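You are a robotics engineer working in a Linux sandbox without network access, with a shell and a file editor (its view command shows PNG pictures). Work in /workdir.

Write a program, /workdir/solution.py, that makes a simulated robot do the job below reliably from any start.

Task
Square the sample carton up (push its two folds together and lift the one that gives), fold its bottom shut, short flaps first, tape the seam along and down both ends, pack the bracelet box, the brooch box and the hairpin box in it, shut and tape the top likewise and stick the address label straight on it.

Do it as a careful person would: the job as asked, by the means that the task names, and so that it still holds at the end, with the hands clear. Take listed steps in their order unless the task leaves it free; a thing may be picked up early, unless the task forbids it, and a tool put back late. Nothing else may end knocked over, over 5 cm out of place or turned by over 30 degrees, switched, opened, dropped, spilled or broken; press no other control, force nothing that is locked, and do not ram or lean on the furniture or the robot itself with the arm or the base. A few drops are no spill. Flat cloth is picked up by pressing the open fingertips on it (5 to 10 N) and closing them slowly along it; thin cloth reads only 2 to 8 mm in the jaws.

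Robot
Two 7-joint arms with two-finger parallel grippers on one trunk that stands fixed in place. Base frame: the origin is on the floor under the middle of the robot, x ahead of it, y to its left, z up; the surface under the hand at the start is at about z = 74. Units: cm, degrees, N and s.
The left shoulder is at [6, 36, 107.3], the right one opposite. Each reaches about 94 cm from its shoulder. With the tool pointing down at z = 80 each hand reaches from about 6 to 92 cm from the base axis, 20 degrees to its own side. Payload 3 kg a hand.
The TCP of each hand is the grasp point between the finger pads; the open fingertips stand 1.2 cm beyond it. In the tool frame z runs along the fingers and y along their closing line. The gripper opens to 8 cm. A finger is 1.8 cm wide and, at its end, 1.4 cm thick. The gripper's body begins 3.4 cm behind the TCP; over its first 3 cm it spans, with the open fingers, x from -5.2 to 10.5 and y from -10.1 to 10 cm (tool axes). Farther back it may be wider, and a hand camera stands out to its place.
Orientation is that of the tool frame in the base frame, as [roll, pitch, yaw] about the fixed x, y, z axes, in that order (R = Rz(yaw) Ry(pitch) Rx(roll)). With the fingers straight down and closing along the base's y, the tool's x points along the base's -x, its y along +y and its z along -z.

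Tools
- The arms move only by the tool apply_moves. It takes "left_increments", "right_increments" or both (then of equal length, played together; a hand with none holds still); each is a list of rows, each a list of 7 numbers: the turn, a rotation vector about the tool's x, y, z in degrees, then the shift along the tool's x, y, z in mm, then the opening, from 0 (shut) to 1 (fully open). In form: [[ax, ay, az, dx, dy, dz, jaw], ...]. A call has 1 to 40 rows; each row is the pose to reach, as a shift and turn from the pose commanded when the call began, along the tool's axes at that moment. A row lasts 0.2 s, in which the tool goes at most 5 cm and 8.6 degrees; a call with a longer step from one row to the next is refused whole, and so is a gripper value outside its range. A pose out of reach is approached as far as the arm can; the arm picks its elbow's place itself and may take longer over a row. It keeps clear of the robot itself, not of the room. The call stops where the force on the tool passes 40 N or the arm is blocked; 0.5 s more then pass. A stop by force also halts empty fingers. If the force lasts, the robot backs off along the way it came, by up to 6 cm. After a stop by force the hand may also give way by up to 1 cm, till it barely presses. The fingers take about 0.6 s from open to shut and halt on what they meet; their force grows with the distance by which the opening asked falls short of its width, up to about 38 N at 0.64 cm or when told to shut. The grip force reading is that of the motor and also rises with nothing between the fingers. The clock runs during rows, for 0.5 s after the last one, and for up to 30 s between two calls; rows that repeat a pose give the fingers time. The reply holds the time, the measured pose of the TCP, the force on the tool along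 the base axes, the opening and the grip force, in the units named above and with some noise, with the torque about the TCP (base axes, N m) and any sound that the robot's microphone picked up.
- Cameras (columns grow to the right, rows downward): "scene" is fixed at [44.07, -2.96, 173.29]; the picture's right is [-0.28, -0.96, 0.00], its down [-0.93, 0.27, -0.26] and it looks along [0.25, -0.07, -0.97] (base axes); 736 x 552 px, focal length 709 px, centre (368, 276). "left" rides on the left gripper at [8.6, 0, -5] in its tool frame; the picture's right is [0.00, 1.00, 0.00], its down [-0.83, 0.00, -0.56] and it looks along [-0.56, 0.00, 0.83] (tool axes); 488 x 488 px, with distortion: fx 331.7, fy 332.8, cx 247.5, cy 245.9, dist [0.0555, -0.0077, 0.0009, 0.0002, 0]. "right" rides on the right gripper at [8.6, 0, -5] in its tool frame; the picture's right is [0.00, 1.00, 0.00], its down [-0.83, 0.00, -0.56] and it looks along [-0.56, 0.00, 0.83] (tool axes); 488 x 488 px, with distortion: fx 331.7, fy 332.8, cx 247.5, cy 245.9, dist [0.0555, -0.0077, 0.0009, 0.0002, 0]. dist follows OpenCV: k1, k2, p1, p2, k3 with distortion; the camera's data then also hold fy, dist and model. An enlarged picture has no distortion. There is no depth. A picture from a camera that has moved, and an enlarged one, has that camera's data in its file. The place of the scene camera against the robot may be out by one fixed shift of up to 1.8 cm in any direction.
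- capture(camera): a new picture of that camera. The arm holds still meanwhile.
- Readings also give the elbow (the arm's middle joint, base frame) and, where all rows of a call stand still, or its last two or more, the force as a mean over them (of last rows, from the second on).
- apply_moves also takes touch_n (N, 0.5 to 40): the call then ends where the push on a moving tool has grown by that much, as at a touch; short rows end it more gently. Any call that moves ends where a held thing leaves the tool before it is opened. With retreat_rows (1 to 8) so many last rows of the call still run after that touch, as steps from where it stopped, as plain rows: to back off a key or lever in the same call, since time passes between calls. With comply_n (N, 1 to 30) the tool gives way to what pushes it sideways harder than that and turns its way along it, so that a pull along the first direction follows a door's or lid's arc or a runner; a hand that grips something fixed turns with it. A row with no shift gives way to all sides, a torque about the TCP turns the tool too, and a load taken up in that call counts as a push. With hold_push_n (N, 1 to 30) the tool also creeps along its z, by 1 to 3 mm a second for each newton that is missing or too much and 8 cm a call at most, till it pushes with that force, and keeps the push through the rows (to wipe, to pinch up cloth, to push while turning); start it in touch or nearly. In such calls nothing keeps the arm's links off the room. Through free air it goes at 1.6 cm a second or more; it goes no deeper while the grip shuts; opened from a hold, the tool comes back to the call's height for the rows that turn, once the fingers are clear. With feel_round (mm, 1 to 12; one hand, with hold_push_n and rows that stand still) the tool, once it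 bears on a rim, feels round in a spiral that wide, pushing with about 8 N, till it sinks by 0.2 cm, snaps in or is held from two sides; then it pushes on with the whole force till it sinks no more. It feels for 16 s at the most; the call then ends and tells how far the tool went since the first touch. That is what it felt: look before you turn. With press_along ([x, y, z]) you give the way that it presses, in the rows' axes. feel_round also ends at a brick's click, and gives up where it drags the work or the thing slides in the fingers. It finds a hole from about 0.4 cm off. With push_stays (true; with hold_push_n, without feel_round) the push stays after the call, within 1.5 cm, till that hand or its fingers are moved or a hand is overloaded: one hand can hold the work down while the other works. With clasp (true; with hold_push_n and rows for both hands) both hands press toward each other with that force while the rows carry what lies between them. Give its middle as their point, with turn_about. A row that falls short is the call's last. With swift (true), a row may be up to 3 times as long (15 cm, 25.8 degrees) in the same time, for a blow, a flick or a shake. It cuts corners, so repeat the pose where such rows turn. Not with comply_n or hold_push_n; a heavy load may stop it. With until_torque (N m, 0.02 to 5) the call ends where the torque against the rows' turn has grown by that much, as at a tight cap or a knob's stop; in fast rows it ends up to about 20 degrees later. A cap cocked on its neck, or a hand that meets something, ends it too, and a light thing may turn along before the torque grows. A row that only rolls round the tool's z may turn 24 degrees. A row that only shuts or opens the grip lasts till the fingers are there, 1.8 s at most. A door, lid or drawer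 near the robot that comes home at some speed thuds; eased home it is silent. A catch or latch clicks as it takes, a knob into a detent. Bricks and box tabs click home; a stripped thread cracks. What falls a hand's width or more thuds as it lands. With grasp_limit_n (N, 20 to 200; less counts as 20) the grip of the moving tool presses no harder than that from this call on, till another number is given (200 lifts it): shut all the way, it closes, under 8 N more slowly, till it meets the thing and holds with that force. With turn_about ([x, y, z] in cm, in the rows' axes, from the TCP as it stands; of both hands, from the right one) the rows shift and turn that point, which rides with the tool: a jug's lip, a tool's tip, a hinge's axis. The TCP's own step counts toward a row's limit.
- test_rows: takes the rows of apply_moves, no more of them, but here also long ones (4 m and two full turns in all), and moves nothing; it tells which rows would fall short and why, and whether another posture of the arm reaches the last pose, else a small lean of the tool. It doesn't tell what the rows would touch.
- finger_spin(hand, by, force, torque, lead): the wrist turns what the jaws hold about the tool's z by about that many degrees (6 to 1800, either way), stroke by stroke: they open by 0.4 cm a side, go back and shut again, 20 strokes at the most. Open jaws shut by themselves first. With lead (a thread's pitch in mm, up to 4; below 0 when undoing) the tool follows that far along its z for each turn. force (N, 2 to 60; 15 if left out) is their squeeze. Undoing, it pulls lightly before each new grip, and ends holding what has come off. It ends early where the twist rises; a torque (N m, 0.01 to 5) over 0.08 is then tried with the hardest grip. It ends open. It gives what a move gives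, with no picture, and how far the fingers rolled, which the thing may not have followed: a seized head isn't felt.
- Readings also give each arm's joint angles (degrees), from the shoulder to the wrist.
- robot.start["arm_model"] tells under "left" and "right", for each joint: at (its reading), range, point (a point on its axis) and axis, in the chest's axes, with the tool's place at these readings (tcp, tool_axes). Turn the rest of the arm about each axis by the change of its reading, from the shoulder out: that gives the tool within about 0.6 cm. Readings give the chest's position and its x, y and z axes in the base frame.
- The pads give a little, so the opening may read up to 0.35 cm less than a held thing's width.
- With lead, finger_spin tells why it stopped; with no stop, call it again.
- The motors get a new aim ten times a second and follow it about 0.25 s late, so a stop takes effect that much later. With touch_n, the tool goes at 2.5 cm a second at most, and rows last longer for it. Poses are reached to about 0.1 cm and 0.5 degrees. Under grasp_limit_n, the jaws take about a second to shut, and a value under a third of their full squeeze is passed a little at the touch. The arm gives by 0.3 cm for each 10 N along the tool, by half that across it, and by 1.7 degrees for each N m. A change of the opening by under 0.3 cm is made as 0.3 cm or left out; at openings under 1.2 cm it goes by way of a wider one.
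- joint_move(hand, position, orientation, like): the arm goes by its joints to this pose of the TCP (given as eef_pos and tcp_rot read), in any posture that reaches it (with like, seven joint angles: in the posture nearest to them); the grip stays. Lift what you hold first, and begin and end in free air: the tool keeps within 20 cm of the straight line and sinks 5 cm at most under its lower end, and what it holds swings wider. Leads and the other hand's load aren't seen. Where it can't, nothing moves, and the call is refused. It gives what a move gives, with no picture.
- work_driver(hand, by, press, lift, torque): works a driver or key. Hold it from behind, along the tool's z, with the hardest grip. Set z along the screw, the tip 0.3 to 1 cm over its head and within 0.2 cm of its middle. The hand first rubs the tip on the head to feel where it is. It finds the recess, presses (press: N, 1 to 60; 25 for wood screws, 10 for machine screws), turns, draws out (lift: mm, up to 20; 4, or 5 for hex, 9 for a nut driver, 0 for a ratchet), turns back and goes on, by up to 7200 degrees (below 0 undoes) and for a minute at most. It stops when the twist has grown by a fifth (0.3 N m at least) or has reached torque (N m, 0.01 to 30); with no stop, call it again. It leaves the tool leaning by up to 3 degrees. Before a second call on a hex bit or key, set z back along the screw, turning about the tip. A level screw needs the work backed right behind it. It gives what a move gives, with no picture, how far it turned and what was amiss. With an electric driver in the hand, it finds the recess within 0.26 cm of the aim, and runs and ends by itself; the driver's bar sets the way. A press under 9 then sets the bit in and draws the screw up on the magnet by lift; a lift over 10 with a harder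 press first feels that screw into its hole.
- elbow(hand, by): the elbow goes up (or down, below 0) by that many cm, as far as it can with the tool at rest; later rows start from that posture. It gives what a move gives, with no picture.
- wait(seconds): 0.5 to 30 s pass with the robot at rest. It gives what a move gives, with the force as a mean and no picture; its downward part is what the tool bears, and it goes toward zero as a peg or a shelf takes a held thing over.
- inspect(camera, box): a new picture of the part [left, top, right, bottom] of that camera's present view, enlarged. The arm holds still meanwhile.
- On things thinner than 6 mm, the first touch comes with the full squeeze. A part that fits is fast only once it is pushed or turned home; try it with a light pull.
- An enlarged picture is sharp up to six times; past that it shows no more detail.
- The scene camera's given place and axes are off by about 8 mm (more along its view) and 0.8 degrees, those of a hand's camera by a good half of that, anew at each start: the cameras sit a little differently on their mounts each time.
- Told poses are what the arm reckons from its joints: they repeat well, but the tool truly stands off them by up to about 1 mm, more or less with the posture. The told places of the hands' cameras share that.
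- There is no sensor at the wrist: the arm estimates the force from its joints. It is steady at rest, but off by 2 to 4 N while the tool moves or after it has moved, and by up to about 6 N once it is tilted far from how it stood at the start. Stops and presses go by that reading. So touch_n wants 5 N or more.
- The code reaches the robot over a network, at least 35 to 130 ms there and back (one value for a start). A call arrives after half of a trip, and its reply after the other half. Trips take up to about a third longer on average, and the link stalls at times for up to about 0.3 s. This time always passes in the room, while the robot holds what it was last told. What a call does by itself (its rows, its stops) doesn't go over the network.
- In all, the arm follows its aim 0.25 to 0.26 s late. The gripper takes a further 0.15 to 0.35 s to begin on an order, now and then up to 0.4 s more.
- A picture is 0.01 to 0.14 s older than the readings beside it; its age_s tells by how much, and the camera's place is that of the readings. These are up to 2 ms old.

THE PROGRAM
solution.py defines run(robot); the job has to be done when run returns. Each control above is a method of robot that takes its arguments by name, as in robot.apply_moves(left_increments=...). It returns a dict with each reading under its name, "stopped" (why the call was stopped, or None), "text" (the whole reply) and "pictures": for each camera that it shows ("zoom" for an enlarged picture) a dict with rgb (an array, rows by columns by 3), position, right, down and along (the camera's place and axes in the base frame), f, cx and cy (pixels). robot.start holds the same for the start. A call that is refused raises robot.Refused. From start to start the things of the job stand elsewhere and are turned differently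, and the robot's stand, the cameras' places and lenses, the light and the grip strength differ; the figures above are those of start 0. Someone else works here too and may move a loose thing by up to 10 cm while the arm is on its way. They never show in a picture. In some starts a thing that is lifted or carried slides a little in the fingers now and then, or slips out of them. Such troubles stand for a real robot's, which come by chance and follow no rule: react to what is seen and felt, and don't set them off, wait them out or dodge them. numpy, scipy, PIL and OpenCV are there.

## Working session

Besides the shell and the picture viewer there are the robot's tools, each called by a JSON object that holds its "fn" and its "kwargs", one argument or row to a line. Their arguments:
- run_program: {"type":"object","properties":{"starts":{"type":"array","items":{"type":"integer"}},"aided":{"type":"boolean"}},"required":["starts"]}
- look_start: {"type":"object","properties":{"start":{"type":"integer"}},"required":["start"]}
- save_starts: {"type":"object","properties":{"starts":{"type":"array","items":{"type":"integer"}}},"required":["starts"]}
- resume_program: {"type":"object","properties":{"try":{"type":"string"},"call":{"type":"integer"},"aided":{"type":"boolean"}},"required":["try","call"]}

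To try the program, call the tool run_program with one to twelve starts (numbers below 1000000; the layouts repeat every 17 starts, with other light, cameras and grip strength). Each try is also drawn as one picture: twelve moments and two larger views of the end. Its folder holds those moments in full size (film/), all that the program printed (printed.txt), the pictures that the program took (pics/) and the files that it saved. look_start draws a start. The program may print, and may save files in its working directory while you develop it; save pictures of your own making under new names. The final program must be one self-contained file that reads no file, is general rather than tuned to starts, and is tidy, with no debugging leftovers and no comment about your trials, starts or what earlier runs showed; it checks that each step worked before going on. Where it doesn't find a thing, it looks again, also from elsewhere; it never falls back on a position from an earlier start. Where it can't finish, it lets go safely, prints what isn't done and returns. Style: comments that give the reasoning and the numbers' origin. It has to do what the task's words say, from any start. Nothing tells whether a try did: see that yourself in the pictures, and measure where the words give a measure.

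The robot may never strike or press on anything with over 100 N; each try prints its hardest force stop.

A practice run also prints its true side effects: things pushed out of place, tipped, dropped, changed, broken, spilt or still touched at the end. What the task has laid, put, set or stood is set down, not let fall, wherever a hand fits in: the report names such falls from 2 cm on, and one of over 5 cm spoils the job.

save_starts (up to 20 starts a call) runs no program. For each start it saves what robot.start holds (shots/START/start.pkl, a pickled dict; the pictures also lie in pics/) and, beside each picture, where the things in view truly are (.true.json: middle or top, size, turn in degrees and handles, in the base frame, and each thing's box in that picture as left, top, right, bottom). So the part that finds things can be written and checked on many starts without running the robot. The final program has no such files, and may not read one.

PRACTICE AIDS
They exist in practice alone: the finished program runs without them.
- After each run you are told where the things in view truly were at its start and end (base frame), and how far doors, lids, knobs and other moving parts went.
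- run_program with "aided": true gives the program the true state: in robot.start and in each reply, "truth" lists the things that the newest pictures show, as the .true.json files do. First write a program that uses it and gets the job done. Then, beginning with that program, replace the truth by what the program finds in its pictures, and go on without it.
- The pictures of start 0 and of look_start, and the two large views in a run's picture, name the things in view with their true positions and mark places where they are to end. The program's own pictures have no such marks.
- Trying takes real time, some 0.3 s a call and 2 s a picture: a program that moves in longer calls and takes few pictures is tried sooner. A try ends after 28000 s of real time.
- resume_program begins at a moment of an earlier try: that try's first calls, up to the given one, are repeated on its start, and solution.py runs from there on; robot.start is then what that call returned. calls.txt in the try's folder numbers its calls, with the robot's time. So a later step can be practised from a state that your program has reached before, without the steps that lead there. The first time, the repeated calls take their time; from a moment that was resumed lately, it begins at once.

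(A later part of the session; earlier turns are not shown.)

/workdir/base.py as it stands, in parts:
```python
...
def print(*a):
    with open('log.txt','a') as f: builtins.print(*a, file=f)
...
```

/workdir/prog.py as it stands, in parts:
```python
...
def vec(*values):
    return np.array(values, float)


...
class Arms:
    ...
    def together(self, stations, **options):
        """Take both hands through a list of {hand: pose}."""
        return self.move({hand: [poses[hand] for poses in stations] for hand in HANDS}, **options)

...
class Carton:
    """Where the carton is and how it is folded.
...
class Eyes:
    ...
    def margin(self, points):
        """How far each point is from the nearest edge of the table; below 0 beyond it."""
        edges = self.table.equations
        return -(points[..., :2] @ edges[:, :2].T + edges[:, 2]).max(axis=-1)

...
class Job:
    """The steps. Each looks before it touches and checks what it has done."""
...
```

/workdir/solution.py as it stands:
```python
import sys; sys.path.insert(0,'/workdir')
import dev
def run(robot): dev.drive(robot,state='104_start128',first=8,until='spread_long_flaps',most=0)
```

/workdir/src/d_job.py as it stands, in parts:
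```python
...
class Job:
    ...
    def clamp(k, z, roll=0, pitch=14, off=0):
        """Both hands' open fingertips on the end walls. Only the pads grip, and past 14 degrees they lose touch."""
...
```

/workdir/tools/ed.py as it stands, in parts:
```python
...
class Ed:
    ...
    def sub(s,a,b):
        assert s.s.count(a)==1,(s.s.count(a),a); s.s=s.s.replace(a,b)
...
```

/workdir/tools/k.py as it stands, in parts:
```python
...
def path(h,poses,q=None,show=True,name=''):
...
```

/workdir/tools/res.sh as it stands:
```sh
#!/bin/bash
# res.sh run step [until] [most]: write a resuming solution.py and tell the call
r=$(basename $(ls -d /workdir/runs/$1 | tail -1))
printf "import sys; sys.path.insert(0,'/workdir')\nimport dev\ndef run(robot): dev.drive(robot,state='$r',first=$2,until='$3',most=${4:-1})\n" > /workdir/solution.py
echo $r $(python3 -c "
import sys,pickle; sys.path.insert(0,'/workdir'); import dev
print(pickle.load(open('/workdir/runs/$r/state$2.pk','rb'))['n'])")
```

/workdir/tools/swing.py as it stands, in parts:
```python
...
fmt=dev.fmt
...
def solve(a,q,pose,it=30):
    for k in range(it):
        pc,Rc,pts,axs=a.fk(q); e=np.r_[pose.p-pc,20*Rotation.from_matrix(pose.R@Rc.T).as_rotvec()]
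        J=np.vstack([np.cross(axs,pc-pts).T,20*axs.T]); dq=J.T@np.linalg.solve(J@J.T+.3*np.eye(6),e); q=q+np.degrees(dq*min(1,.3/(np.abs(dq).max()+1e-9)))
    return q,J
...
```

```bash
cd /workdir; cat dev.py; cat tools/swing.py; cat tools/ed.py; cat exp.py 2>/dev/null | head -50; ls tools
```

```text
"""dev driver: logging, comparison with truth, dumps, resume"""
import sys, pickle, os, traceback, time, builtins
sys.path.insert(0,'/workdir')
src=''.join(open(f'/workdir/src/{f}').read() for f in sorted(os.listdir('/workdir/src')) if f.endswith('.py'))
if not os.path.exists('/workdir/prog.py') or open('/workdir/prog.py').read()!=src: open('/workdir/prog.py','w').write(src)
import prog as P
from prog import *
np.set_printoptions(precision=2, suppress=True, linewidth=150)
class D: q=[]; live=False; n=0; truth={}; seen={}; step=''; last=None
def log(*a):
    if D.live:
        with open('log.txt','a') as f: builtins.print(*a, file=f)
def fmt(v,n=1): return '['+' '.join(f'{x:.{n}f}' for x in v)+']'
WATCH=('blue tape gun','label feeder','bracelet box','brooch box','hairpin box','sample carton')
def note(rep):
    for t in rep.get('truth') or []:
        k=t['name'].replace('sample carton ',''); old=D.truth.get(k)
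        if k in WATCH and old and np.linalg.norm(np.subtract(t['centre'],old['centre']))>1.5: log(f"#  moved {k} {fmt(old['centre'])} y{old['yaw']:.0f} (#{D.seen[k]}) -> {fmt(t['centre'])} y{t['yaw']:.0f} t{t['tilt']}")
        D.truth[k]=t; D.seen[k]=D.n
_call=P.Arms.call
def call(self,control,**kw):
    D.n+=1
    try: rep=_call(self,control,**kw)
    except self.robot.Refused as e: log(f'#{D.n} REFUSED {control}',e); D.n-=1; raise
    if control in ('apply_moves','joint_move','wait','elbow'):
        hs=[h for h in HANDS if h+'_increments' in kw or kw.get('hand')==h] or HANDS
        o=''
        for h in hs:
            o+=f" {h[0].upper()}{fmt(self.pose(h).p)} F{fmt(self.force(h),0)} w{self.width(h):.1f}"+(f"/{rep[h+'_grip_force']:.0f}" if rep[h+'_grip_force']>3 else '')
            q=np.array(rep[h+'_joint angles']); lo=np.array([-164,-99,-164,6,-164,-33,-209]); hi=np.array([164,99,164,174,164,179,119])
            if control in ('joint_move','elbow') or np.minimum(q-lo,hi-q).min()<8 or (D.q and h in D.q): o+=' q'+fmt(q,0)+f" el{rep[h+'_elbow'][2]:.0f}"
        extra=[l[:170] for l in rep['text'].split('\n') if not l.startswith(('left_','right_','clock','chest','left joints','right joints','stop','truth'))]
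        log(f"#{D.n} {control[0]}{o}",(rep['stopped'] or '')[8:110],*extra)
    note(rep)
    return rep
P.Arms.call=call
def fresh(k): return D.seen.get(k,-9)>=D.n-3
def tpose(t,off=0): return lying_at(t['centre'],t['yaw']+off)
def true_box(name,guess=None): return tpose(D.truth[name+' box'],90)
def true_gun():
    t=D.truth['blue tape gun']; h,c=vec(*t['handles'][0]),vec(*t['centre']); yaw=t['yaw']; best=None
    for pitch in range(-60,61):
        for sg in (1,-1):
            cr=cosd(t['tilt'])/cosd(pitch)
            if abs(cr)>1.002: continue
            R=turned(Z,yaw)@turned(Y,pitch)@turned(X,sg*math.degrees(math.acos(np.clip(cr,-1,1)))); e=np.linalg.norm(h+R@vec(9.3,1.7,0)-c)
            e+=max(0,73.7-min((h+R@p)[2]-r for p,r in ((ROLLER,1.2),(vec(-5.7,0,0),1))))
            if best is None or e<best[0]: best=e,R
    return Pose(h,best[1])
def rpy(g): return fmt(Rotation.from_matrix(g.R).as_euler('xyz',degrees=True),0)
def true_held(tl):
    t=D.truth['blue tape gun']; h,c=tl.inverse().place([t['handles'][0],t['centre']]); u=unit((c-h)*(1,0,1)); v=-Y
    return Pose((h+c-9.3*u)/2*(1,0,1),np.column_stack([u,v,np.cross(u,v)])).inverse()
def true_label(): return tpose(D.truth['address label'],90)
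def true_carton(g):
    t=D.truth['sample carton']; a=direction(t['yaw']); n=np.cross(Z,a)
    sk=[(D.seen[k],v(D.truth[k]['now'])) for k,v in (('left wall',lambda x:x),('right wall',lambda x:x),('back wall',lambda x:180-x)) if k in D.truth]
    sk=max(sk)[1] if sk else 2
    c=level(t['centre'])
    if g.stage=='lying': return replace(g,c=c+7.5*cosd(sk)*a,heading=t['yaw'],skew=sk)
    w='bottom' if g.stage=='bottom up' else 'top'
    names=dict(left='left',right='right',near='front',far='back') if w=='bottom' else dict(left='left',right='right',near='back',far='front')
    fl={s:(D.truth[f'{k} {w} flap']['now'] if fresh(f'{k} {w} flap') else g.flaps[s]) for s,k in names.items()}
    if w=='bottom': c=c+7.5*direction(t['yaw']+sk)+0.18*n
    else: sk=180-sk; c=c-7.5*direction(t['yaw']+sk)-0.18*n
    return replace(g,c=c,heading=t['yaw'],skew=sk,flaps=fl)
def show(k): return f"{k.stage[:3]} {fmt(k.c[:2])} h{k.heading:.1f} sk{k.skew:.0f} "+' '.join(f'{s[0]}{v:.0f}' for s,v in k.flaps.items() if k.stage!='lying')
def dump(kind,views,**kw):
    if not D.live: return
    ps=[]
    for v in views:
        d=dict(v.data); d['png']=cv2.imencode('.png',d.pop('rgb'))[1]; d.pop('truth',None); ps.append(d)
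    os.makedirs('looks',exist_ok=True)
    pickle.dump(dict(kind=kind,step=D.step,pictures=ps,truth={k:v for k,v in D.truth.items() if fresh(k)},**kw),open(f'looks/{D.n:04d}_{kind}.pkl','wb'))
_vi=P.View.__init__
def vi(self,picture,hand,tl,cam): _vi(self,picture,hand,tl,cam); self.data={**picture,'hand':hand,'tool':(tl.p,tl.R,tl.gap)}
P.View.__init__=vi
_acc=P.Eyes.accept
def acc(self,what,found,*a): D.last=found; return _acc(self,what,found,*a)
P.Eyes.accept=acc
def tell(what,p,truth,key,period=360,more=''):
    o=f'e{D.last.edges:.2f} c{D.last.colour:.2f}'; bad=False
    try:
        t=truth(); t=lying_at(t.c,t.heading) if isinstance(t,Carton) else t
        d=(t.R.T@(p.p-t.p))[:2]; a=wrap(p.heading-t.heading,period); bad=fresh(key) and (np.abs(d).max()>0.6 or abs(a)>2.5)
        o=f"err{fmt(d)} {a:.1f} "+o+('' if fresh(key) else ' stale')+(f" tilt{D.truth[key]['tilt']}" if D.truth[key]['tilt'] not in(0,90,180) else '')
    except KeyError: pass
    log('!!' if bad else '  ',what,o,more)
def guarded(f):
    def g(self,*a,**k):
        try: return f(self,*a,**k)
        except Snag as e:
            if D.step!='stock' or f.__name__ not in('lying_carton','carton','box','gun'): log('!! unseen',e,f'e{D.last.edges:.2f} c{D.last.colour:.2f} #{D.n}' if D.last else '')
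            raise
    return g
def T(f):
    try: return f()
    except KeyError: return None
class Eyes2(P.Eyes):
    def calibrate(self,views):
        dump('survey',views); pickle.dump(D.truth,open('looks/survey_truth.pk','wb')); super().calibrate(views); pickle.dump(self.cameras,open('cameras.pk','wb'))
    @guarded
    def gun(self,views,guess=None):
        t=T(true_gun); guess and dump('gun',views,guess=guess,true=t)
        r=super().gun(views,guess); tell(f'gun {fmt(r.p[:2])} {rpy(r)}',r,true_gun,'blue tape gun'); return r
    @guarded
    def fallen_gun(self,views):
        t=T(true_gun); dump('stock',views,guess=None,true=t)
        if t: log('   true gun',fmt(t.p),rpy(t),'' if fresh('blue tape gun') else 'stale')
        r=super().fallen_gun(views); tell(f'gun {fmt(r.p)} {rpy(r)}',r,true_gun,'blue tape gun',more=f's{D.last.score:.0f}'); return r
    @guarded
    def label(self,views,guess=None):
        if guess: dump('label',views,guess=guess,true=T(true_label))
        r=super().label(views,guess); tell(f'label {fmt(r.p[:2])} {r.heading:.0f}',r,true_label,'address label'); return r
    @guarded
    def box(self,name,views,guess=None,*a):
        if guess: dump('box',views,guess=guess,true=T(lambda:true_box(name)),name=name)
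        r=super().box(name,views,guess,*a); tell(f'{name} {fmt(r.p[:2])} {r.heading:.0f}',r,lambda:true_box(name),name+' box',180); return r
    @guarded
    def fallen_box(self,name,views):
        r=super().fallen_box(name,views); t=D.truth.get(name+' box')
        log('!!' if t and (r.R[2,2]<.5)!=(60<t['tilt']<120) else '  ','fallen',name,fmt(r.p),rpy(r),t and (t['centre'],t['tilt'])); return r
    @guarded
    def lying_carton(self,views,skew):
        r=super().lying_carton(views,skew); tell('carton '+show(r),lying_at(r.c,r.heading),lambda:true_carton(r),'sample carton'); return r
    @guarded
    def carton(self,views,guess,loose=(),swing=30):
        t=T(lambda:true_carton(guess)); dump('carton',views,guess=guess,true=t,loose=loose); r=super().carton(views,guess,loose,swing)
        tell('carton '+show(r),lying_at(r.c,r.heading),lambda:true_carton(r),'sample carton',more='true '+' '.join(f"{(t.skew if n=='skew' else t.flaps[n]):.0f}" for n in loose) if t and loose else ''); return r
    @guarded
    def gun_turn(self,view,hand):
        dump('gunturn',[view],hand=hand,true=T(lambda:true_held(hand))); r=super().gun_turn(view,hand); log(f'   gun turn {r:.1f} e{D.last.edges:.2f}'); return r
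    @guarded
    def gun_slide(self,view,turn):
        t=T(lambda:true_held(view.tool)); dump('gunslide',[view],true=t,turn=turn); s=super().gun_slide(view,turn); r=gun_grip(s,turn); sl=lambda g: math.degrees(math.asin(g.R[0,2]))
        if t: e=t.place(r.inverse().place(ROLLER))-ROLLER
        log('!!' if t and (abs(e[0])>.3 or abs(e[2])>.7) else '  ',f'gun slide {s:.2f} e{D.last.edges:.2f}',round(sl(r),1),*(['true',fmt(t.p,2),round(sl(t),1),'roller err',fmt(e)] if t else [])); return s
    @guarded
    def stuck_label(self,views,guess):
        dump('stuck',views,guess=guess); r=super().stuck_label(views,guess); q=guess.inverse()@r
        tell(f'stuck {fmt(q.p[:2])} {q.heading:.1f}',r,true_label,'address label',180); return r
class Halt(Exception): pass
class Job2(P.Job):
    count=0; until=None; most=99; cap=45
    def next_step(self):
        step=super().next_step()
        if not step: return step
        if self.count>=self.cap: raise Halt()
        pickle.dump(dict(n=D.n,truth=D.truth,seen=D.seen,aim=self.arms.aim,job={k:v for k,v in self.__dict__.items() if k not in('arms','eyes','troubles','until','most','random','tries') and not callable(v)},eyes={k:v for k,v in self.eyes.__dict__.items() if k!='arms'}),open(f'state{self.count}.pk','wb'))
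        D.step=step.__name__
        if self.until and D.step==self.until[0]:
            self.until[1]-=1
            if self.until[1]<=0: raise Halt()
        log(f'STEP {self.count} {D.step} call {D.n}'); self.count+=1
        return step
    def take_stock(self,setbacks):
        if D.resumed: D.resumed=False; return
        D.step='stock'; super().take_stock(max(setbacks,int(self.carton is not None)))
    def let_go(self,trouble):
        e=sys.exc_info()[1]; tb=[f for f in traceback.extract_tb(e.__traceback__) if f.filename.endswith('prog.py')]
        log(f'!! SETBACK #{D.n}',str(e)[:140],' '.join(f'{f.name}:{f.lineno}' for f in tb[1:3]))
        self.most-=1
        if self.most<0: raise Halt()
        super().let_go(trouble)
    def note_packed(self,names,views):
        dump('packed',views,names=list(names),carton=self.carton); k=self.carton; names=list(names)
        super().note_packed(names,views)
        for name in names:
          if name+' box' in D.truth:
            t=D.truth[name+' box']; d=vec(*t['centre'])-k.c
            log('!!' if (name in self.packed)!=(abs(d@k.a)<11 and abs(d@k.n)<7.5) else '  ','packed',name in self.packed,name,round(d@k.a,1),round(d@k.n,1),t['centre'][2],round(wrap(t['yaw']+90-k.heading,180)),t['tilt'])
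def drive(robot,state=None,first=0,until=None,most=3,patch=None,at=None):
    D.live=True; D.n=0; D.truth={}; D.seen={}; D.resumed=bool(state); D.last=None
    job=Job2(robot); job.eyes=Eyes2(job.arms); job.most=most
    if until: n,_,c=until.partition(':'); job.until=[n,int(c or 1)]
    if state:
        s=pickle.load(open(f'/workdir/runs/{state}/state{first}.pk','rb')); D.n=s['n']; D.truth=s['truth']; D.seen=s['seen']
        job.__dict__.update(s['job']); job.eyes.__dict__.update(s['eyes']); job.arms.aim=s['aim']; pickle.dump(job.eyes.cameras,open('cameras.pk','wb')); open('parent','w').write(state)
    if at: D.n=at; D.resumed=False; job.arms.aim={h:job.arms.pose(h) for h in HANDS}
    note(robot.start)
    if patch: patch(job)
    try:
        job.work(); job.arms.park(*HANDS); log('DONE',D.n,job.left_undone())
    except Halt: log('HALT',D.n)
    except Exception as e: log('!! CRASH',repr(e)[:200],''.join(traceback.format_tb(e.__traceback__)[-3:]))
import sys,pickle; sys.path.insert(0,'/workdir')
import kin, dev
from prog import *
from builtins import print
fmt=dev.fmt
START=pickle.load(open('/workdir/shots/0/start.pkl','rb')); A={h:kin.Arm(START,h) for h in HANDS}
def solve(a,q,pose,it=30):
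    for k in range(it):
        pc,Rc,pts,axs=a.fk(q); e=np.r_[pose.p-pc,20*Rotation.from_matrix(pose.R@Rc.T).as_rotvec()]
        J=np.vstack([np.cross(axs,pc-pts).T,20*axs.T]); dq=J.T@np.linalg.solve(J@J.T+.3*np.eye(6),e); q=q+np.degrees(dq*min(1,.3/(np.abs(dq).max()+1e-9)))
    return q,J
def family(h,pose,q,n=7,d=14):
    a=A[h]; q,J=solve(a,np.array(q,float),pose); out=[q]
    for s in (1,-1):
        r=q; last=None; part=[]
        for i in range(n*4):
            r,J=solve(a,r,pose,4); v=np.linalg.svd(J)[2][-1]; v*=s*np.sign(v[0]) if last is None else np.sign(v@last); last=v; r=r+d/4*v
            if i%4==3: part.append(solve(a,r,pose,6)[0])
        out=out+part if s==1 else part[::-1]+out
    for r in out: print('  ',fmt(r,0),'elbow',fmt(a.fk(r)[2][3],0),'m%.0f'%a.margin(r))
if __name__=='__main__':
    k=Carton(vec(55,-14.9,0),-60,'upright',92.6)
    for z,roll in ((91,90),(81,0)):
        print(z,roll); family('left',Job.clamp(k,z,roll)['left'],[37,23,4,131,158,50,8-roll],5,20)
"""tiny edit helper: with Ed('d_job') as f: f.sub(a,b)"""
class Ed:
    def __init__(s,n): s.p=n if '/' in n else f'/workdir/src/{n}.py'; s.s=open(s.p).read()
    def __enter__(s): return s
    def __exit__(s,t,*a):
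        if t is None: open(s.p,'w').write(s.s)
    def sub(s,a,b):
        assert s.s.count(a)==1,(s.s.count(a),a); s.s=s.s.replace(a,b)
    def span(s,a,b,new):
        assert s.s.count(a)==1,(s.s.count(a),a); i=s.s.index(a); j=s.s.index(b,i) if b else len(s.s); s.s=s.s[:i]+new+s.s[j:]
import sys; sys.path.insert(0,'/workdir')
import dev
from prog import *
from dev import log, D, fmt
def state(tag=''):
    t=D.truth; k=t['sample carton']
    log('   ',tag,fmt(k['centre']),'y',k['yaw'],'t',k['tilt'],*[f"{n[0]}{t[n+' top flap']['now']:.0f}" for n in ('back','front','left','right') if n+' top flap' in t],'brac',fmt(t['bracelet box']['centre']),t['bracelet box']['tilt'])
def fold(job):
    arms,k=job.arms,job.carton
    log(dev.show(k)); state()
    sides={'right':'near','left':'far'}
    at=lambda hand,angle: job.behind_flap(k,sides[hand],angle,5.5 if hand=='right' else 0)
    ways={hand:[at(hand,a) for a in np.linspace(k.flaps[side]-5,90,13)] for hand,side in sides.items()}
    arms.hop({hand: way[0]+(-2.5*k.inward(sides[hand])) for hand,way in ways.items()},k.rim+18)
    for i in range(8):
        arms.move({h:w[i] for h,w in ways.items()},step=0.8,settle=2); state(f'{np.linspace(k.flaps["near"]-5,90,13)[i]:.0f}')
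def go(robot,state,first,f):
    def patch(job):
        try: f(job)
        except Exception as e: log('!! EXC',repr(e)[:200])
        raise dev.Halt()
    try: dev.drive(robot,state=state,first=first,patch=patch)
    except dev.Halt: pass
def fold2(job,step=0.8,cuts=(13,),dn=0.0):
    arms,k=job.arms,job.carton
    k=replace(k,c=k.c+dn*k.n)
    sides={'right':'near','left':'far'}
    at=lambda hand,angle: job.behind_flap(k,sides[hand],angle,5.5 if hand=='right' else 0)
    ways={hand:[at(hand,a) for a in np.linspace(k.flaps[side]-5,90,13)] for hand,side in sides.items()}
    arms.hop({hand: way[0]+(-2.5*k.inward(sides[hand])) for hand,way in ways.items()},k.rim+18)
    for a,b in zip((0,)+cuts,cuts):
        try: arms.move({h:w[a:b] for h,w in ways.items()},step=step,settle=0 if b<13 else 2)
        finally: state(f'{np.linspace(k.flaps["near"]-5,90,13)[b-1]:.0f}')
def slides(job):
    arms=job.arms
    def where():
        job.carton=job.eyes.carton(job.eyes.look('left','right'),job.carton); 
    for pitch,d in ((20,3),(14,-3),(8,3)):
        job.view_carton(); k=job.carton; z=k.rim-1.8
        k=replace(k,heading=k.heading+k.skew-90)
        arms.hop(job.clamp(k,z+2,26,off=4),106,job.CLAMPING)
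        arms.move(job.clamp(k,z,pitch,off=2))
        arms.move(job.clamp(k,z,pitch),step=0.5,settle=2)
        g=replace(k,c=k.c+d*k.n)
        arms.move(job.clamp(g,z,pitch),step=0.5,settle=2)
        log('pitch',pitch,'asked',fmt(g.c),D.truth['sample carton']['centre'],D.seen['sample carton'])
        arms.move(job.clamp(g,z,pitch,off=3),step=0.7)
        arms.move(job.clamp(g,z+3,26,off=4))
    job.view_carton()
bad.sh
brief.sh
drop.sh
dry.py
ed.py
ends.py
full.sh
gunk.py
gunk2.py
gunk3.py
gunk4.py
gunrect.py
k.py
labk.py
last.sh
lay2.py
layouts.py
log.sh
look.py
montage.py
nulltest.py
pics.py
res.sh
sheet.py
stocks.py
story.sh
swing.py
t_cal.py
t_carve.py
t_either.py
t_fallen.py
t_gun6.py
t_looks.py
t_survey.py
t_wood.py
vis.py
```

```bash
cd /workdir; grep -n "def turn_over" -A32 view/src_103/d_job.py; tail -25 runs/110*/log.txt | cut -c1-260; cat kin.py | head -90
```

```text
828:    def turn_over(self):
829-        """Clamp the end walls between the open hands and roll the carton over about its seam."""
830-        arms, k = self.arms, self.carton
831-        held = 84.5         # a little below the weight's middle, clear of the walls' lower edge
832-        stood = TABLE + k.rim + CARD - held
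833-
834-        def both(c, z, roll, pitch, off=0):
835-            poses = {}
836-            for hand in ('right', 'left'):
837-                m, edge = k.inward(hand), 0.9 * np.sign(pitch)
838-                R = tool(m, 90 - pitch, Z)
839-                # 0.5 cm inside the wall's face gives a clamping force of about 12 N.
840-                p = (0.5 - 11.36 - off) * m + edge * Z - R @ vec(edge, 0, TIP)
841-                poses[hand] = Pose(c + z * Z, turned(k.a, roll)) @ Pose(p, R, OPEN)
842-            return poses
843-        arms.hop(both(k.c, held, 0, 26, 5), 106, {'right': [9, 46, -8, 94, 56, 88, 32], 'left': [16, 24, 16, 136, 144, 41, 8]})
844-        arms.move(both(k.c, held, 0, 26), step=0.5, settle=2)
845-        to = self.work_place
846-        turned_over = Carton(to, k.heading, 'upright', 180 - k.skew)
847-        self.next_carton, self.put_down = turned_over, functools.partial(self.lower, *HANDS)
848-        way = [both(k.c, held + 4, 0, 20)] + [both(to, 94, roll, 0) for roll in (0, 60, 120, 180)] + [both(to, stood + 3, 180, -40)]
849-        arms.move({hand: [poses[hand] for poses in way] for hand in HANDS}, step=2, turn=6)
850-        arms.move(both(to, stood - 0.3, 180, -40), step=0.15, touch_n=6)
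851-        self.put_down = None
852-        arms.move({hand: arms.aim[hand] + (-3 * k.inward(hand)) for hand in HANDS}, step=0.7)
853-        self.carton = turned_over
854-        self.view_carton()
855-
856-    # ------------------------------------------------------------ label
857-
858-    def label_grip(self):
859-        # Any flatter than 50 degrees from the vertical, the hand's body would meet the table.
860-        R = tool(X, 50, Y)
STEP 8 turn_over call 192
#193 j R[64.9 -29.4 106.1] F[1 1 2] w8.0 q[-11 33 2 82 46 110 -132] el129 
#194 j L[46.9 0.3 106.0] F[2 -0 -3] w8.0 q[39 -9 3 140 131 20 -140] el140 
#195 a L[47.0 0.3 90.3] F[4 -0 -1] w8.0 R[64.9 -29.4 90.3] F[-0 2 2] w8.0 
#196 a L[48.6 -2.4 85.0] F[1 1 -3] w8.0 R[63.3 -26.8 85.1] F[1 0 3] w8.0 
#197 a L[49.4 -3.7 85.1] F[-5 12 0] w8.0 R[62.5 -25.6 85.2] F[4 -9 2] w8.0 
#198 a L[48.1 -4.0 91.2] F[-2 10 -4] w8.0 q[-33 48 67 138 163 47 -70] el126 R[61.7 -25.6 91.2] F[6 -9 1] w8.0  left hand out of reach, approached as far as the arm can: row 34 (row 34: joint 5 at its end (1 is at the shoulder); short by 0.1 cm and 4.0 degrees)
#  moved sample carton [49.3 -18.6 86.5] y-56 (#197) -> [61.2 -10.8 93.7] y-60 t122
!! SETBACK #198 the left hand fell short of its pose turn_over:1908 together:239
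HALT 198
from base import *
def skew_rot(a, t):
    K = np.array([[0, -a[2], a[1]], [a[2], 0, -a[0]], [-a[1], a[0], 0]])
    return np.eye(3) + math.sin(t) * K + (1 - math.cos(t)) * K @ K
class Arm:
    def __init__(s, start, h):
        m = start['arm_model'][h]; c = V(*start['chest position']); A = np.array(start['chest axes']).T
        s.q0 = V(*m['at']); s.lo, s.hi = np.array(m['range']).T
        s.pt = np.array(m['point']) @ A.T + c; s.ax = np.array([unit(a) for a in m['axis']]) @ A.T
        s.tcp = A @ V(*m['tcp']) + c; s.R = Rot.from_matrix(A @ np.array(m['tool_axes']).T).as_matrix()
    def fk(s, q):
        R = np.eye(3); t = np.zeros(3); pts = np.empty((7, 3)); axs = np.empty((7, 3))
        for i in range(7):
            pts[i] = R @ s.pt[i] + t; axs[i] = R @ s.ax[i]
            R = R @ skew_rot(s.ax[i], math.radians(q[i] - s.q0[i])); t = pts[i] - R @ s.pt[i]
        return R @ s.tcp + t, R @ s.R, pts, axs
    def ik(s, p, R, q, iters=60, rest=None):
        q = np.array(q, float); mid = (s.lo + s.hi) / 2; half = (s.hi - s.lo) / 2
        for k in range(iters):
            pc, Rc, pts, axs = s.fk(q)
            e = np.r_[p - pc, 20 * Rot.from_matrix(R @ Rc.T).as_rotvec()]
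            J = np.vstack([np.cross(axs, pc - pts).T, 20 * axs.T])
            Jp = J.T @ np.linalg.inv(J @ J.T + 2 * np.eye(6))
            u = (q - mid) / half; g = -0.15 * u ** 7 if rest is None else np.radians(rest - q) * 0.2 - 0.3 * u ** 9
            dq = Jp @ e + (np.eye(7) - np.linalg.pinv(J) @ J) @ g
            dq *= min(1, 0.3 / (np.abs(dq).max() + 1e-9))
            q = np.clip(q + np.degrees(dq), s.lo, s.hi)
            if np.linalg.norm(e) < 0.02 and np.abs(dq).max() < 2e-3: break
        pc, Rc, pts, _ = s.fk(q)
        return q, np.linalg.norm(p - pc) + ang(R, Rc) / 3
    def margin(s, q): return float(np.minimum(q - s.lo, s.hi - q).min())
```

```bash
cd /workdir; cat > tools/sw2.py <<'E'
import sys; sys.path.insert(0,'/workdir/tools')
from swing import *
for hd in (-57,-64,-70):
  for z,c in ((91,(55,-14.9)),(94,(55,-14.9)),(91,(59,-14.9)),(91,(55,-10))):
    k=Carton(vec(*c,0),hd,'upright',90)
    print('heading',hd,'z',z,c)
    for roll in (90,):
        for h,q in (('left',[37,23,4,131,158,50,8-roll]),('right',[9,46,-8,94,56,88,32-roll])):
            a=A[h]; q,J=solve(a,np.array(q,float),Job.clamp(k,z,roll,0)[h]); print('   ',h,fmt(q,0),'m%.0f'%a.margin(q))
E
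python3 tools/sw2.py; grep -h "^#1[0-9][0-9] " -A0 runs/104_start119/log.txt | head -0; for r in 119 120 121 122; do grep -A9 "STEP.*turn_over" runs/104_start$r/log.txt | cut -c1-200; done
```

```text
heading -57 z 91 (55, -14.9)
    left [34 21 4 141 160 73 -85] m4
    right [-6 53 -4 82 60 119 -54] m46
heading -57 z 94 (55, -14.9)
    left [34 16 4 142 160 69 -84] m4
    right [-6 50 -4 84 61 120 -53] m49
heading -57 z 91 (59, -14.9)
    left [33 24 2 135 156 71 -83] m8
    right [-7 61 -2 68 62 122 -48] m38
heading -57 z 91 (55, -10)
    left [31 18 1 146 154 76 -84] m10
    right [-3 52 -2 84 62 115 -53] m47
heading -64 z 91 (55, -14.9)
    left [32 23 2 139 148 73 -81] m16
    right [-6 48 -5 92 63 114 -57] m51
heading -64 z 94 (55, -14.9)
    left [31 18 2 140 148 70 -79] m16
    right [-6 44 -5 94 64 115 -55] m55
heading -64 z 91 (59, -14.9)
    left [30 26 1 132 145 72 -78] m19
    right [-7 54 -4 81 65 116 -52] m45
heading -64 z 91 (55, -10)
    left [28 20 -1 143 142 77 -80] m22
    right [-3 47 -3 94 66 110 -56] m52
heading -70 z 91 (55, -14.9)
    left [29 24 1 136 138 74 -77] m26
    right [-7 44 -6 100 66 110 -59] m55
heading -70 z 94 (55, -14.9)
    left [29 20 1 137 138 72 -75] m26
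    right [-6 40 -6 102 67 111 -57] m59
heading -70 z 91 (59, -14.9)
    left [28 28 -0 129 136 73 -74] m28
    right [-7 49 -5 91 68 112 -55] m50
heading -70 z 91 (55, -10)
    left [26 22 -2 140 133 78 -76] m31
    right [-4 42 -3 103 69 106 -58] m57
STEP 9 turn_over call 201
#202 j R[64.7 -27.5 106.0] F[-0 -2 -0] w8.0 q[-12 33 6 82 44 109 48] el129 
#203 j L[45.9 1.7 106.0] F[1 -1 0] w8.0 q[36 -12 6 142 133 20 39] el140 
#204 a L[45.9 1.6 85.2] F[0 0 1] w8.0 R[64.7 -27.5 85.1] F[1 -3 1] w8.0 
#205 a L[48.4 -2.2 85.0] F[-6 8 2] w8.0 R[62.2 -23.8 85.2] F[7 -11 1] w8.0 
#206 a L[48.3 -2.6 88.9] F[-1 2 3] w8.0 R[61.6 -23.2 89.0] F[2 -4 2] w8.0  heard: thud
#  moved sample carton [49.2 -16.9 86.4] y-55 (#205) -> [60.8 -9.2 79.0] y-60 t90
#207 a L[48.2 -2.2 85.0] F[-3 5 4] w8.0 R[61.9 -23.6 85.2] F[5 -7 1] w8.0 
#208 a L[48.2 -2.2 83.6] F[-0 2 1] w8.0 R[62.0 -23.7 83.7] F[2 -3 -0] w8.0 in row 11 (left hand): the force on the tool changed by as much as was asked; the commanded pose now l
#209 a L[46.5 0.4 83.6] F[1 -0 1] w8.0 R[63.6 -26.2 83.7] F[1 0 1] w8.0 
STEP 10 turn_over call 274
#275 j R[65.1 -29.0 106.0] F[0 -0 1] w8.0 q[-13 35 5 80 44 110 48] el129 
#276 j L[46.6 0.2 105.9] F[1 -1 -1] w8.0 q[37 -9 6 140 134 20 38] el140 
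#277 a L[46.6 0.3 85.1] F[0 2 -2] w8.0 R[65.2 -28.9 85.2] F[-0 0 3] w8.0 
#278 a L[49.1 -3.5 85.0] F[-5 8 -3] w8.0 R[62.8 -25.3 85.2] F[4 -8 1] w8.0 
#279 a L[48.5 -4.7 88.9] F[1 2 -0] w8.0 R[61.5 -25.3 88.9] F[1 -0 3] w8.0 
#  moved sample carton [49.0 -18.8 86.4] y-55 (#278) -> [60.8 -11.4 79.0] y-60 t90
#280 a L[48.3 -4.3 85.0] F[-4 7 0] w8.0 R[61.8 -25.8 85.1] F[2 -4 4] w8.0 
#281 a L[48.2 -4.2 83.5] F[-1 2 -2] w8.0 R[61.9 -25.9 83.7] F[1 -1 2] w8.0 in row 11 (right hand): the force on the tool changed by as much as was asked; the commanded pose now 
#282 a L[46.6 -1.6 83.6] F[1 0 -1] w8.0 R[63.5 -28.5 83.7] F[1 1 1] w8.0 
STEP 9 turn_over call 220
#221 j R[64.8 -29.2 106.0] F[-1 -1 1] w8.0 q[-13 34 5 80 44 111 48] el129 
#222 j L[45.5 -0.3 106.0] F[2 3 2] w8.0 q[40 -10 5 140 140 17 34] el140 
#223 a L[45.5 -0.2 85.2] F[1 2 2] w8.0 q[35 18 4 141 158 44 7] el135 R[64.7 -29.1 85.2] F[-1 0 1] w8.0 
#224 a L[48.1 -4.1 85.0] F[-3 10 1] w8.0 q[36 23 5 132 159 39 8] el133 R[62.2 -25.4 85.2] F[4 -8 0] w8.0 
#225 a L[48.2 -4.8 88.8] F[1 4 2] w8.0 q[55 18 -12 134 159 42 -166] el135 R[61.8 -25.2 88.9] F[-1 -1 2] w8.0  heard: thud
#  moved sample carton [48.4 -19.3 86.4] y-54 (#224) -> [61.5 -10.8 79.0] y-59 t90
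#226 a L[48.0 -4.5 85.1] F[-2 6 2] w8.0 R[62.0 -25.5 85.2] F[3 -4 3] w8.0 
#227 a L[48.0 -4.3 83.6] F[0 3 2] w8.0 R[62.1 -25.7 83.7] F[2 -0 2] w8.0 in row 12 (left hand): the force on the tool changed by as much as was asked; the commanded pose now l
#228 a L[46.4 -1.9 83.6] F[1 1 1] w8.0 R[63.7 -28.2 83.7] F[-1 0 1] w8.0 
STEP 10 turn_over call 224
#225 j R[65.4 -29.6 106.0] F[-4 0 2] w8.0 q[-12 36 4 77 44 112 48] el128 
#226 j L[46.0 -0.8 106.0] F[0 -0 -4] w8.0 q[38 -9 6 138 139 17 35] el140 
#227 a L[46.0 -0.8 85.2] F[-1 0 -4] w8.0 q[34 19 5 140 158 43 7] el135 R[65.4 -29.5 85.2] F[-2 2 3] w8.0 
#228 a L[48.5 -4.5 85.0] F[-6 9 -4] w8.0 q[35 24 6 131 159 38 8] el133 R[62.8 -25.9 85.2] F[3 -7 1] w8.0 
#229 a L[48.1 -4.8 88.8] F[-2 1 -4] w8.0 q[56 18 -14 134 159 42 -165] el135 R[61.8 -25.2 88.9] F[-1 1 -0] w8.0  heard: thud
#  moved sample carton [48.8 -19.8 86.4] y-54 (#228) -> [61.0 -11.0 79.0] y-59 t90
#230 a L[48.0 -4.5 85.0] F[-3 5 -1] w8.0 R[62.1 -25.6 85.1] F[2 -4 2] w8.0 
#231 a L[47.9 -4.4 83.7] F[-2 1 -3] w8.0 R[62.2 -25.8 83.8] F[-1 -0 2] w8.0 in row 11 (left hand): the force on the tool changed by as much as was asked; the commanded pose now l
#232 a L[46.3 -1.9 83.7] F[0 0 -2] w8.0 R[63.8 -28.2 83.8] F[-1 1 0] w8.0 
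```

```bash
cd /workdir; PYTHONPATH=tools python3 - <<'E'
from ed import Ed
with Ed('d_job') as f:
    f.sub("""        # Its open flaps swing 13.4 cm from the line between the hands.
        arms.together([self.clamp(k, held + 4, 180), *(self.clamp(turned_over, 91, roll) for roll in range(180, -1, -30)),
""","""        # Its open flaps swing 13.4 cm from the line between the hands. With that line turned by 10 degrees,
        # the left wrist stays clear of its limit.
        aloft = replace(turned_over, heading=self.SEAM - 10)
        arms.together([self.clamp(k, held + 4, 180), *(self.clamp(aloft, 91, roll) for roll in range(180, -1, -30)),
""")
E
tools/res.sh 104_start128 8 spread_long_flaps 0
```

```text
104_start128 192
```

{"fn": "resume_program", "kwargs": {
  "try": "104_start128",
  "call": 192,
  "aided": true
}}

```text
start 128: the program ran to its end; ended at 494 s after 14 calls; force stops 0; side effects: none; picture: runs/111_start128/film.png
truly, at the start (base frame, cm): bracelet box middle [67.8, -0.3, 75.6], turned -85.0 degrees; sample carton inside top [72.3, -15.2, 81.8], turned -159.0 degrees; brooch box middle [64.7, 12.2, 75.8], turned 116.0 degrees; hairpin box middle [65.9, 22.2, 75.5], turned -113.0 degrees; address label middle [91.0, 11.4, 81.5], turned -78.0 degrees; sample carton back bottom flap middle [56.7, -16.4, 75.1], turned to 0.0 degrees (shut 90.0, open 0.0); sample carton right bottom flap middle [53.6, -18.1, 74.4], turned to -0.0 degrees (shut 90.0, open 0.0); sample carton back wall middle [59.8, -24.5, 75.1], turned to 178.0 degrees (shut 90.0, open 0.0); sample carton right wall middle [56.5, -25.8, 74.4], turned to 2.0 degrees (shut 90.0, open 0.0); sample carton back top flap middle [62.9, -32.5, 75.1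], turned to 0.0 degrees (shut 90.0, open 0.0); sample carton right top flap middle [59.5, -33.4, 74.4], turned to -0.0 degrees (shut 90.0, open 0.0); sample carton front bottom flap middle [70.7, -11.0, 74.2], turned to 0.0 degrees (shut 90.0, open 0.0); sample carton left bottom flap middle [74.1, -10.2, 74.8], turned to 0.0 degrees (shut 90.0, open 0.0); sample carton left wall middle [77.1, -17.8, 74.8], turned to 2.0 degrees (shut 90.0, open 0.0); sample carton front top flap middle [76.9, -27.2, 74.2], turned to 0.0 degrees (shut 90.0, open 0.0); sample carton left top flap middle [80.0, -25.5, 74.8], turned to 0.0 degrees (shut 90.0, open 0.0)
truly, at the end (base frame, cm): sample carton middle [61.5, -10.6, 79.0], turned -60.0 degrees; bracelet box middle [76.0, 30.0, 75.6], turned -90.0 degrees; sample carton inside top [54.8, -14.4, 74.8], turned -60.0 degrees; brooch box middle [64.7, 12.2, 75.8], turned 116.0 degrees; hairpin box middle [65.9, 22.2, 75.5], turned -113.0 degrees; sample carton left top flap middle [49.4, -4.9, 87.2], turned to -1.1 degrees (shut 90.0, open 0.0); sample carton right top flap middle [60.6, -24.3, 87.2], turned to 0.3 degrees (shut 90.0, open 0.0); sample carton back top flap middle [48.6, -18.8, 87.6], turned to 1.3 degrees (shut 90.0, open 0.0); sample carton front top flap middle [61.5, -10.6, 87.6], turned to 0.2 degrees (shut 90.0, open 0.0); sample carton left wall middle [49.4, -5.0, 79.0], turned to 87.4 degrees (shut 90.0, open 0.0); sample carton right wall middle [60.6, -24.4, 79.0], turned to 87.4 degrees (shut 90.0, open 0.0); sample carton back wall middle [48.5, -18.8, 79.0], turned to 92.6 degrees (shut 90.0, open 0.0); sample carton right bottom flap middle [58.6, -21.2, 75.1], turned to 98.7 degrees (shut 90.0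, open 0.0); sample carton left bottom flap middle [51.4, -8.2, 74.7], turned to 91.9 degrees (shut 90.0, open 0.0); sample carton back bottom flap middle [51.8, -16.9, 74.2], turned to 90.5 degrees (shut 90.0, open 0.0); sample carton front bottom flap middle [58.2, -12.5, 74.2], turned to 90.3 degrees (shut 90.0, open 0.0)
truly, parts that move: sample carton back bottom flap turns from 90 (shut) to 0 (open) degrees: 0 at the start, 0 to 90.6 on the way, 90.5 at the end; sample carton right bottom flap turns from 90 (shut) to 0 (open) degrees: -0 at the start, -0 to 101.3 on the way, 98.7 at the end; sample carton back wall turns from 90 (shut) to 0 (open) degrees: 178 at the start, 92.6 to 178 on the way, 92.6 at the end; sample carton right wall turns from 90 (shut) to 0 (open) degrees: 2 at the start, 2 to 87.4 on the way, 87.4 at the end; sample carton back top flap turns from 90 (shut) to 0 (open) degrees: 0 at the start, 0 to 1.3 on the way, 1.3 at the end; sample carton right top flap turns from 90 (shut) to 0 (open) degrees: -0 at the start, -0 to 0.3 on the way, 0.3 at the end; sample carton front bottom flap turns from 90 (shut) to 0 (open) degrees: 0 at the start, 0 to 90.4 on the way, 90.3 at the end; sample carton left bottom flap turns from 90 (shut) to 0 (open) degrees: 0 at the start, 0 to 92.4 on the way, 91.9 at the end
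```

```bash
cd /workdir; cat runs/111*/log.txt | cut -c1-230; tools/res.sh 104_start123 11 crease_short_flaps 0; grep -n "STEP\|SETBACK" runs/104_start123/log.txt | head -20
```

```text
STEP 8 turn_over call 192
#193 j R[64.8 -29.5 106.0] F[1 0 1] w8.0 q[-11 33 2 82 46 110 -132] el129 
#194 j L[47.0 0.3 106.0] F[2 0 -3] w8.0 q[39 -9 2 140 131 20 -140] el140 
#195 a L[47.0 0.3 90.3] F[4 -0 -2] w8.0 R[64.9 -29.4 90.4] F[0 2 2] w8.0 
#196 a L[48.6 -2.4 85.1] F[1 1 -3] w8.0 R[63.3 -26.8 85.1] F[0 1 2] w8.0 
#197 a L[49.4 -3.7 85.1] F[-5 11 0] w8.0 R[62.5 -25.6 85.1] F[5 -9 2] w8.0 
#198 a L[50.2 -2.9 91.2] F[-2 9 -5] w8.0 R[59.9 -26.5 91.3] F[5 -10 2] w8.0 
#  moved sample carton [49.3 -18.6 86.4] y-57 (#197) -> [62.2 -11.7 89.2] y-70 t89
#199 a L[48.2 -3.9 82.3] F[-3 8 -3] w8.0 q[16 31 20 135 156 57 -4] el130 R[61.8 -25.5 82.6] F[6 -8 3] w8.0 
#  moved sample carton [62.2 -11.7 89.2] y-70 (#198) -> [61.5 -10.6 80.4] y-60 t89
#200 a L[48.2 -3.9 81.0] F[2 1 -2] w8.0 q[16 34 20 134 156 59 -5] el129 R[61.9 -25.5 81.1] F[1 -1 2] w8.0 in row 12 (left hand): the force on the tool changed by as much as was asked; the commanded pose now l
#201 a L[46.2 -0.8 85.3] F[1 0 -3] w8.0 q[16 20 22 139 156 40 2] el134 R[63.8 -28.4 85.3] F[1 1 1] w8.0 
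#202 a L[46.3 -0.9 107.4] F[1 1 -3] w8.0 R[63.7 -28.2 107.3] F[-1 0 1] w8.0 
#203 j R[61.6 -25.9 107.3] F[2 0 0] w8.0 q[12 3 -1 115 0 62 -110] el138 
#204 j L[48.5 -3.3 107.3] F[2 -0 -1] w8.0 q[41 5 2 112 -0 63 -17] el138 
   carton upr [55.1 -14.7] h-60.0 sk93 l0 r0 n0 f0 err[0.0 0.1] -0.0 e0.38 c0.00 
HALT 206
104_start123 304
9:!! SETBACK #14 the left camera could not be calibrated on the table take_stock:1094 calibrate:832
36:STEP 0 clear_workplace call 41
54:STEP 1 clear_workplace call 56
73:STEP 2 drag_flat call 71
87:STEP 3 open_tube call 84
108:STEP 4 stand_tube call 105
128:STEP 5 square_up call 121
155:STEP 6 crease_short_flaps call 146
169:STEP 7 tape_seam call 160
246:!! SETBACK #218 stopped in row 18 (right hand): the held thing left the tool; the commanded pose is now the measured one tape_seam:1867 lay_gun:1707
278:STEP 8 check_tape call 249
282:STEP 9 turn_over call 253
296:STEP 10 spread_long_flaps call 266
301:!! SETBACK #270 the left hand fell short of its pose spread_long_flaps:1593 move:231
339:STEP 11 slide_carton call 304
353:STEP 12 slide_carton call 319
367:STEP 13 slide_carton call 334
381:STEP 14 slide_carton call 349
395:STEP 15 slide_carton call 364
409:STEP 16 slide_carton call 379
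```

{"fn": "resume_program", "kwargs": {
  "try": "104_start123",
  "call": 304,
  "aided": true
}}

```text
start 123: the program ran to its end; ended at 804 s after 37 calls; force stops 0; side effects: none; picture: runs/112_start123/film.png
truly, at the start (base frame, cm): sample carton middle [66.5, -14.0, 74.2], turned -93.0 degrees; bracelet box middle [68.0, 6.8, 75.6], turned 150.0 degrees; sample carton inside top [62.3, -13.8, 81.8], turned -93.0 degrees; brooch box middle [51.8, 11.8, 75.8], turned -61.0 degrees; hairpin box middle [51.0, 26.4, 75.5], turned 151.0 degrees; address label middle [78.5, 17.6, 81.5], turned -98.0 degrees; sample carton back bottom flap middle [57.1, -28.5, 75.1], turned to 0.0 degrees (shut 90.0, open 0.0); sample carton back wall middle [65.7, -29.0, 75.1], turned to 178.0 degrees (shut 90.0, open 0.0); sample carton front bottom flap middle [57.9, -13.5, 74.2], turned to 0.0 degrees (shut 90.0, open 0.0); sample carton back top flap middle [74.3, -29.5, 75.1], turned to 0.0 degrees (shut 90.0, open 0.0); sample carton left bottom flap middle [58.5, -10.1, 74.8], turned to 0.0 degrees (shut 90.0, open 0.0); sample carton left wall middle [66.7, -10.5, 74.8], turned to 2.0 degrees (shut 90.0, open 0.0); sample carton front top flap middle [75.2, -14.5, 74.2], turned to 0.0 degrees (shut 90.0, open 0.0); sample carton left top flap middle [75.0, -11.0, 74.8], turned to 0.0 degrees (shut 90.0, open 0.0); label feeder middle [81.0, 17.2, 77.7], turned -98.0 degrees; blue tape gun middle [68.7, -51.2, 76.9], turned 13.0 degrees
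truly, at the end (base frame, cm): sample carton middle [61.3, -6.4, 79.0], turned -60.0 degrees; bracelet box middle [39.9, 36.0, 75.6], turned 90.0 degrees; sample carton inside top [54.6, -10.3, 74.8], turned -60.0 degrees; brooch box middle [71.5, 38.8, 75.8], turned -87.0 degrees; hairpin box middle [51.0, 26.4, 75.5], turned 151.0 degrees; address label middle [78.5, 17.6, 81.5], turned -98.0 degrees; sample carton right top flap middle [60.4, -20.2, 87.2], turned to 1.4 degrees (shut 90.0, open 0.0); label feeder middle [81.0, 17.2, 77.7], turned -98.0 degrees; sample carton right wall middle [60.4, -20.3, 79.0], turned to 87.4 degrees (shut 90.0, open 0.0); sample carton back top flap middle [45.1, -16.6, 84.7], turned to -76.4 degrees (shut 90.0, open 0.0); sample carton front top flap middle [64.4, -4.6, 84.8], turned to -74.2 degrees (shut 90.0, open 0.0); sample carton right bottom flap middle [58.4, -17.1, 75.0], turned to 96.8 degrees (shut 90.0, open 0.0); sample carton back wall middle [48.3, -14.8, 79.0], turned to 92.6 degrees (shut 90.0, open 0.0); sample carton left top flap middle [49.2, -1.0, 87.2], turned to 1.5 degrees (shut 90.0, open 0.0); blue tape gun middle [55.0, -56.0, 76.9], turned -16.0 degrees; sample carton back bottom flap middle [51.6, -12.8, 74.2], turned to 90.5 degrees (shut 90.0, open 0.0)
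truly, parts that move: sample carton back bottom flap turns from 90 (shut) to 0 (open) degrees: 0 at the start, 0 to 90.5 on the way, 90.5 at the end; sample carton back wall turns from 90 (shut) to 0 (open) degrees: 178 at the start, 92.6 to 178 on the way, 92.6 at the end; sample carton front bottom flap turns from 90 (shut) to 0 (open) degrees: 0 at the start, 0 to 90.3 on the way, 90.3 at the end; sample carton back top flap turns from 90 (shut) to 0 (open) degrees: 0 at the start, -145.9 to 0 on the way, -76.4 at the end; sample carton left bottom flap turns from 90 (shut) to 0 (open) degrees: 0 at the start, 0 to 91.9 on the way, 91.8 at the end; sample carton left wall turns from 90 (shut) to 0 (open) degrees: 2 at the start, 2 to 87.4 on the way, 87.4 at the end; sample carton front top flap turns from 90 (shut) to 0 (open) degrees: 0 at the start, -142.4 to 0 on the way, -74.2 at the end; sample carton left top flap turns from 90 (shut) to 0 (open) degrees: 0 at the start, 0 to 1.5 on the way, 1.5 at the end
Setback: stopped in row 5 (left hand): the held thing left the tool; the commanded pose is now the measured one
```

```bash
cd /workdir; cat runs/112*/log.txt | cut -c1-250; grep -n "def slide_carton\|def release_carton\|def take_carton" prog.py
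```

```text
STEP 11 slide_carton call 304
#305 j L[45.5 -1.3 107.3] F[2 -1 0] w8.0 q[35 -1 8 119 0 62 -16] el139 
#306 j R[58.5 -23.7 107.3] F[-0 -2 -1] w8.0 q[-2 -2 16 120 1 61 -107] el139 
   carton upr [52.0 -12.4] h-59.8 sk93 l0 r2 n-21 f-20 err[0.0 0.0] 0.2 e0.39 c0.00 
#309 j L[42.6 2.2 106.0] F[-1 -3 -1] w8.0 q[33 -17 11 147 137 20 38] el140 
#310 j R[61.4 -26.9 106.0] F[2 -0 3] w8.0 q[-9 27 2 92 45 107 45] el132 
#311 a L[42.5 2.1 87.3] F[-2 -2 0] w8.0 q[26 10 12 149 157 43 7] el137 R[61.3 -26.9 87.4] F[3 0 3] w8.0 
#312 a L[44.2 -0.5 82.1] F[-2 -3 1] w8.0 q[26 26 11 145 158 65 -1] el132 R[59.8 -24.3 82.1] F[2 -0 4] w8.0 
#313 a L[45.1 -1.8 82.0] F[-8 5 3] w8.0 q[26 28 11 142 158 64 -1] el132 R[59.0 -23.1 82.1] F[8 -9 2] w8.0 
#314 a L[48.1 0.1 82.0] F[-8 6 4] w8.0 R[61.9 -21.2 82.1] F[7 -10 4] w8.0 
#  moved sample carton [58.5 -8.4 79.0] y-60 (#313) -> [61.5 -6.5 79.0] y-60 t90
#315 a L[46.1 3.2 86.3] F[0 -3 1] w8.0 R[63.8 -24.2 86.3] F[2 0 3] w8.0 
#316 a L[46.1 3.3 107.3] F[-1 -3 -1] w8.0 R[63.8 -24.2 107.2] F[2 -0 2] w8.0 
#317 j R[61.5 -21.7 107.3] F[0 -2 -2] w8.0 q[7 4 8 113 -1 63 -105] el138 
#318 j L[48.5 0.8 107.3] F[1 -1 1] w8.0 q[30 1 10 118 0 62 -20] el139 
   carton upr [55.0 -10.5] h-59.8 sk93 l0 r2 n-21 f-20 err[0.0 0.0] 0.2 e0.41 c0.00 
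STEP 12 spread_long_flaps call 320
#321 j L[59.3 -8.0 107.0] F[2 -2 -0] w8.0 q[16 37 26 70 8 86 -113] el128 
#322 j R[50.9 -12.9 107.0] F[0 0 -1] w8.0 q[26 -14 1 139 2 40 -4] el140 
#323 a L[59.3 -8.0 94.7] F[-2 -0 -0] w8.0 R[50.9 -12.9 94.7] F[-1 -1 -1] w8.0 
#324 a L[64.7 -4.8 81.8] F[4 0 4] w8.0 R[45.4 -16.1 81.7] F[-4 -3 4] w8.0 
#325 a L[64.8 -4.8 91.8] F[1 -2 -1] w8.0 R[45.2 -16.1 91.9] F[-1 -1 -2] w8.0 
#326 a L[64.7 -4.8 107.3] F[0 -1 -0] w8.0 R[45.2 -16.2 107.3] F[-1 -0 -1] w8.0 
#327 j R[61.5 -21.8 107.3] F[-1 0 0] w8.0 q[20 4 -6 113 1 63 -106] el138 
#328 j L[48.4 0.7 107.3] F[-0 -2 2] w8.0 q[32 1 8 117 -0 62 -20] el139 
   carton upr [54.9 -10.6] h-59.8 sk93 l0 r2 n-75 f-71 err[0.1 -0.0] 0.2 e0.44 c0.00 true -76 -74
STEP 13 pack call 330
#331 j R[66.9 -31.3 107.3] F[0 -0 -1] w8.0 q[2 11 3 104 -1 65 -115] el137 
   carton upr [55.0 -10.7] h-59.7 sk93 l0 r2 n-75 f-71 err[0.2 0.0] 0.3 e0.46 c0.00 
#333 j L[70.5 37.8 105.3] F[-0 -1 1] w8.0 q[-1 33 -0 72 -0 95 -2] el129 
#334 a L[70.5 37.9 105.3] F[-0 0 1] w7.6 
#335 a L[70.5 37.9 88.6] F[-0 0 1] w7.6 
   brooch [68.0 38.0] 0 err[0.0 -0.0] 0.1 e0.68 c0.83 
#337 a L[70.5 38.0 81.1] F[2 -3 -1] w7.6 
   brooch [68.0 38.0] 0 err[0.0 -0.0] 0.0 e0.70 c0.82 
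#339 a L[70.5 38.0 77.6] F[0 -1 -2] w7.6 
#340 a L[70.5 38.0 77.6] F[-1 -0 1] w5.0/14 
#341 a L[70.5 38.0 87.9] F[-1 -2 -2] w4.2 in row 5 (left hand): the held thing left the tool; the commanded pose is now the measured one
#  moved brooch box [67.9 38.0 75.8] y-90 (#340) -> [71.5 38.8 75.8] y-87 t0
!! SETBACK #341 stopped in row 5 (left hand): the held thing left the tool; the commanded pose is now the measured one pack:1351 carry_box:1320
HALT 341
1538:    def take_carton(self, z, roll=0):
1546:    def release_carton(self, k, z):
1551:    def slide_carton(self):
```

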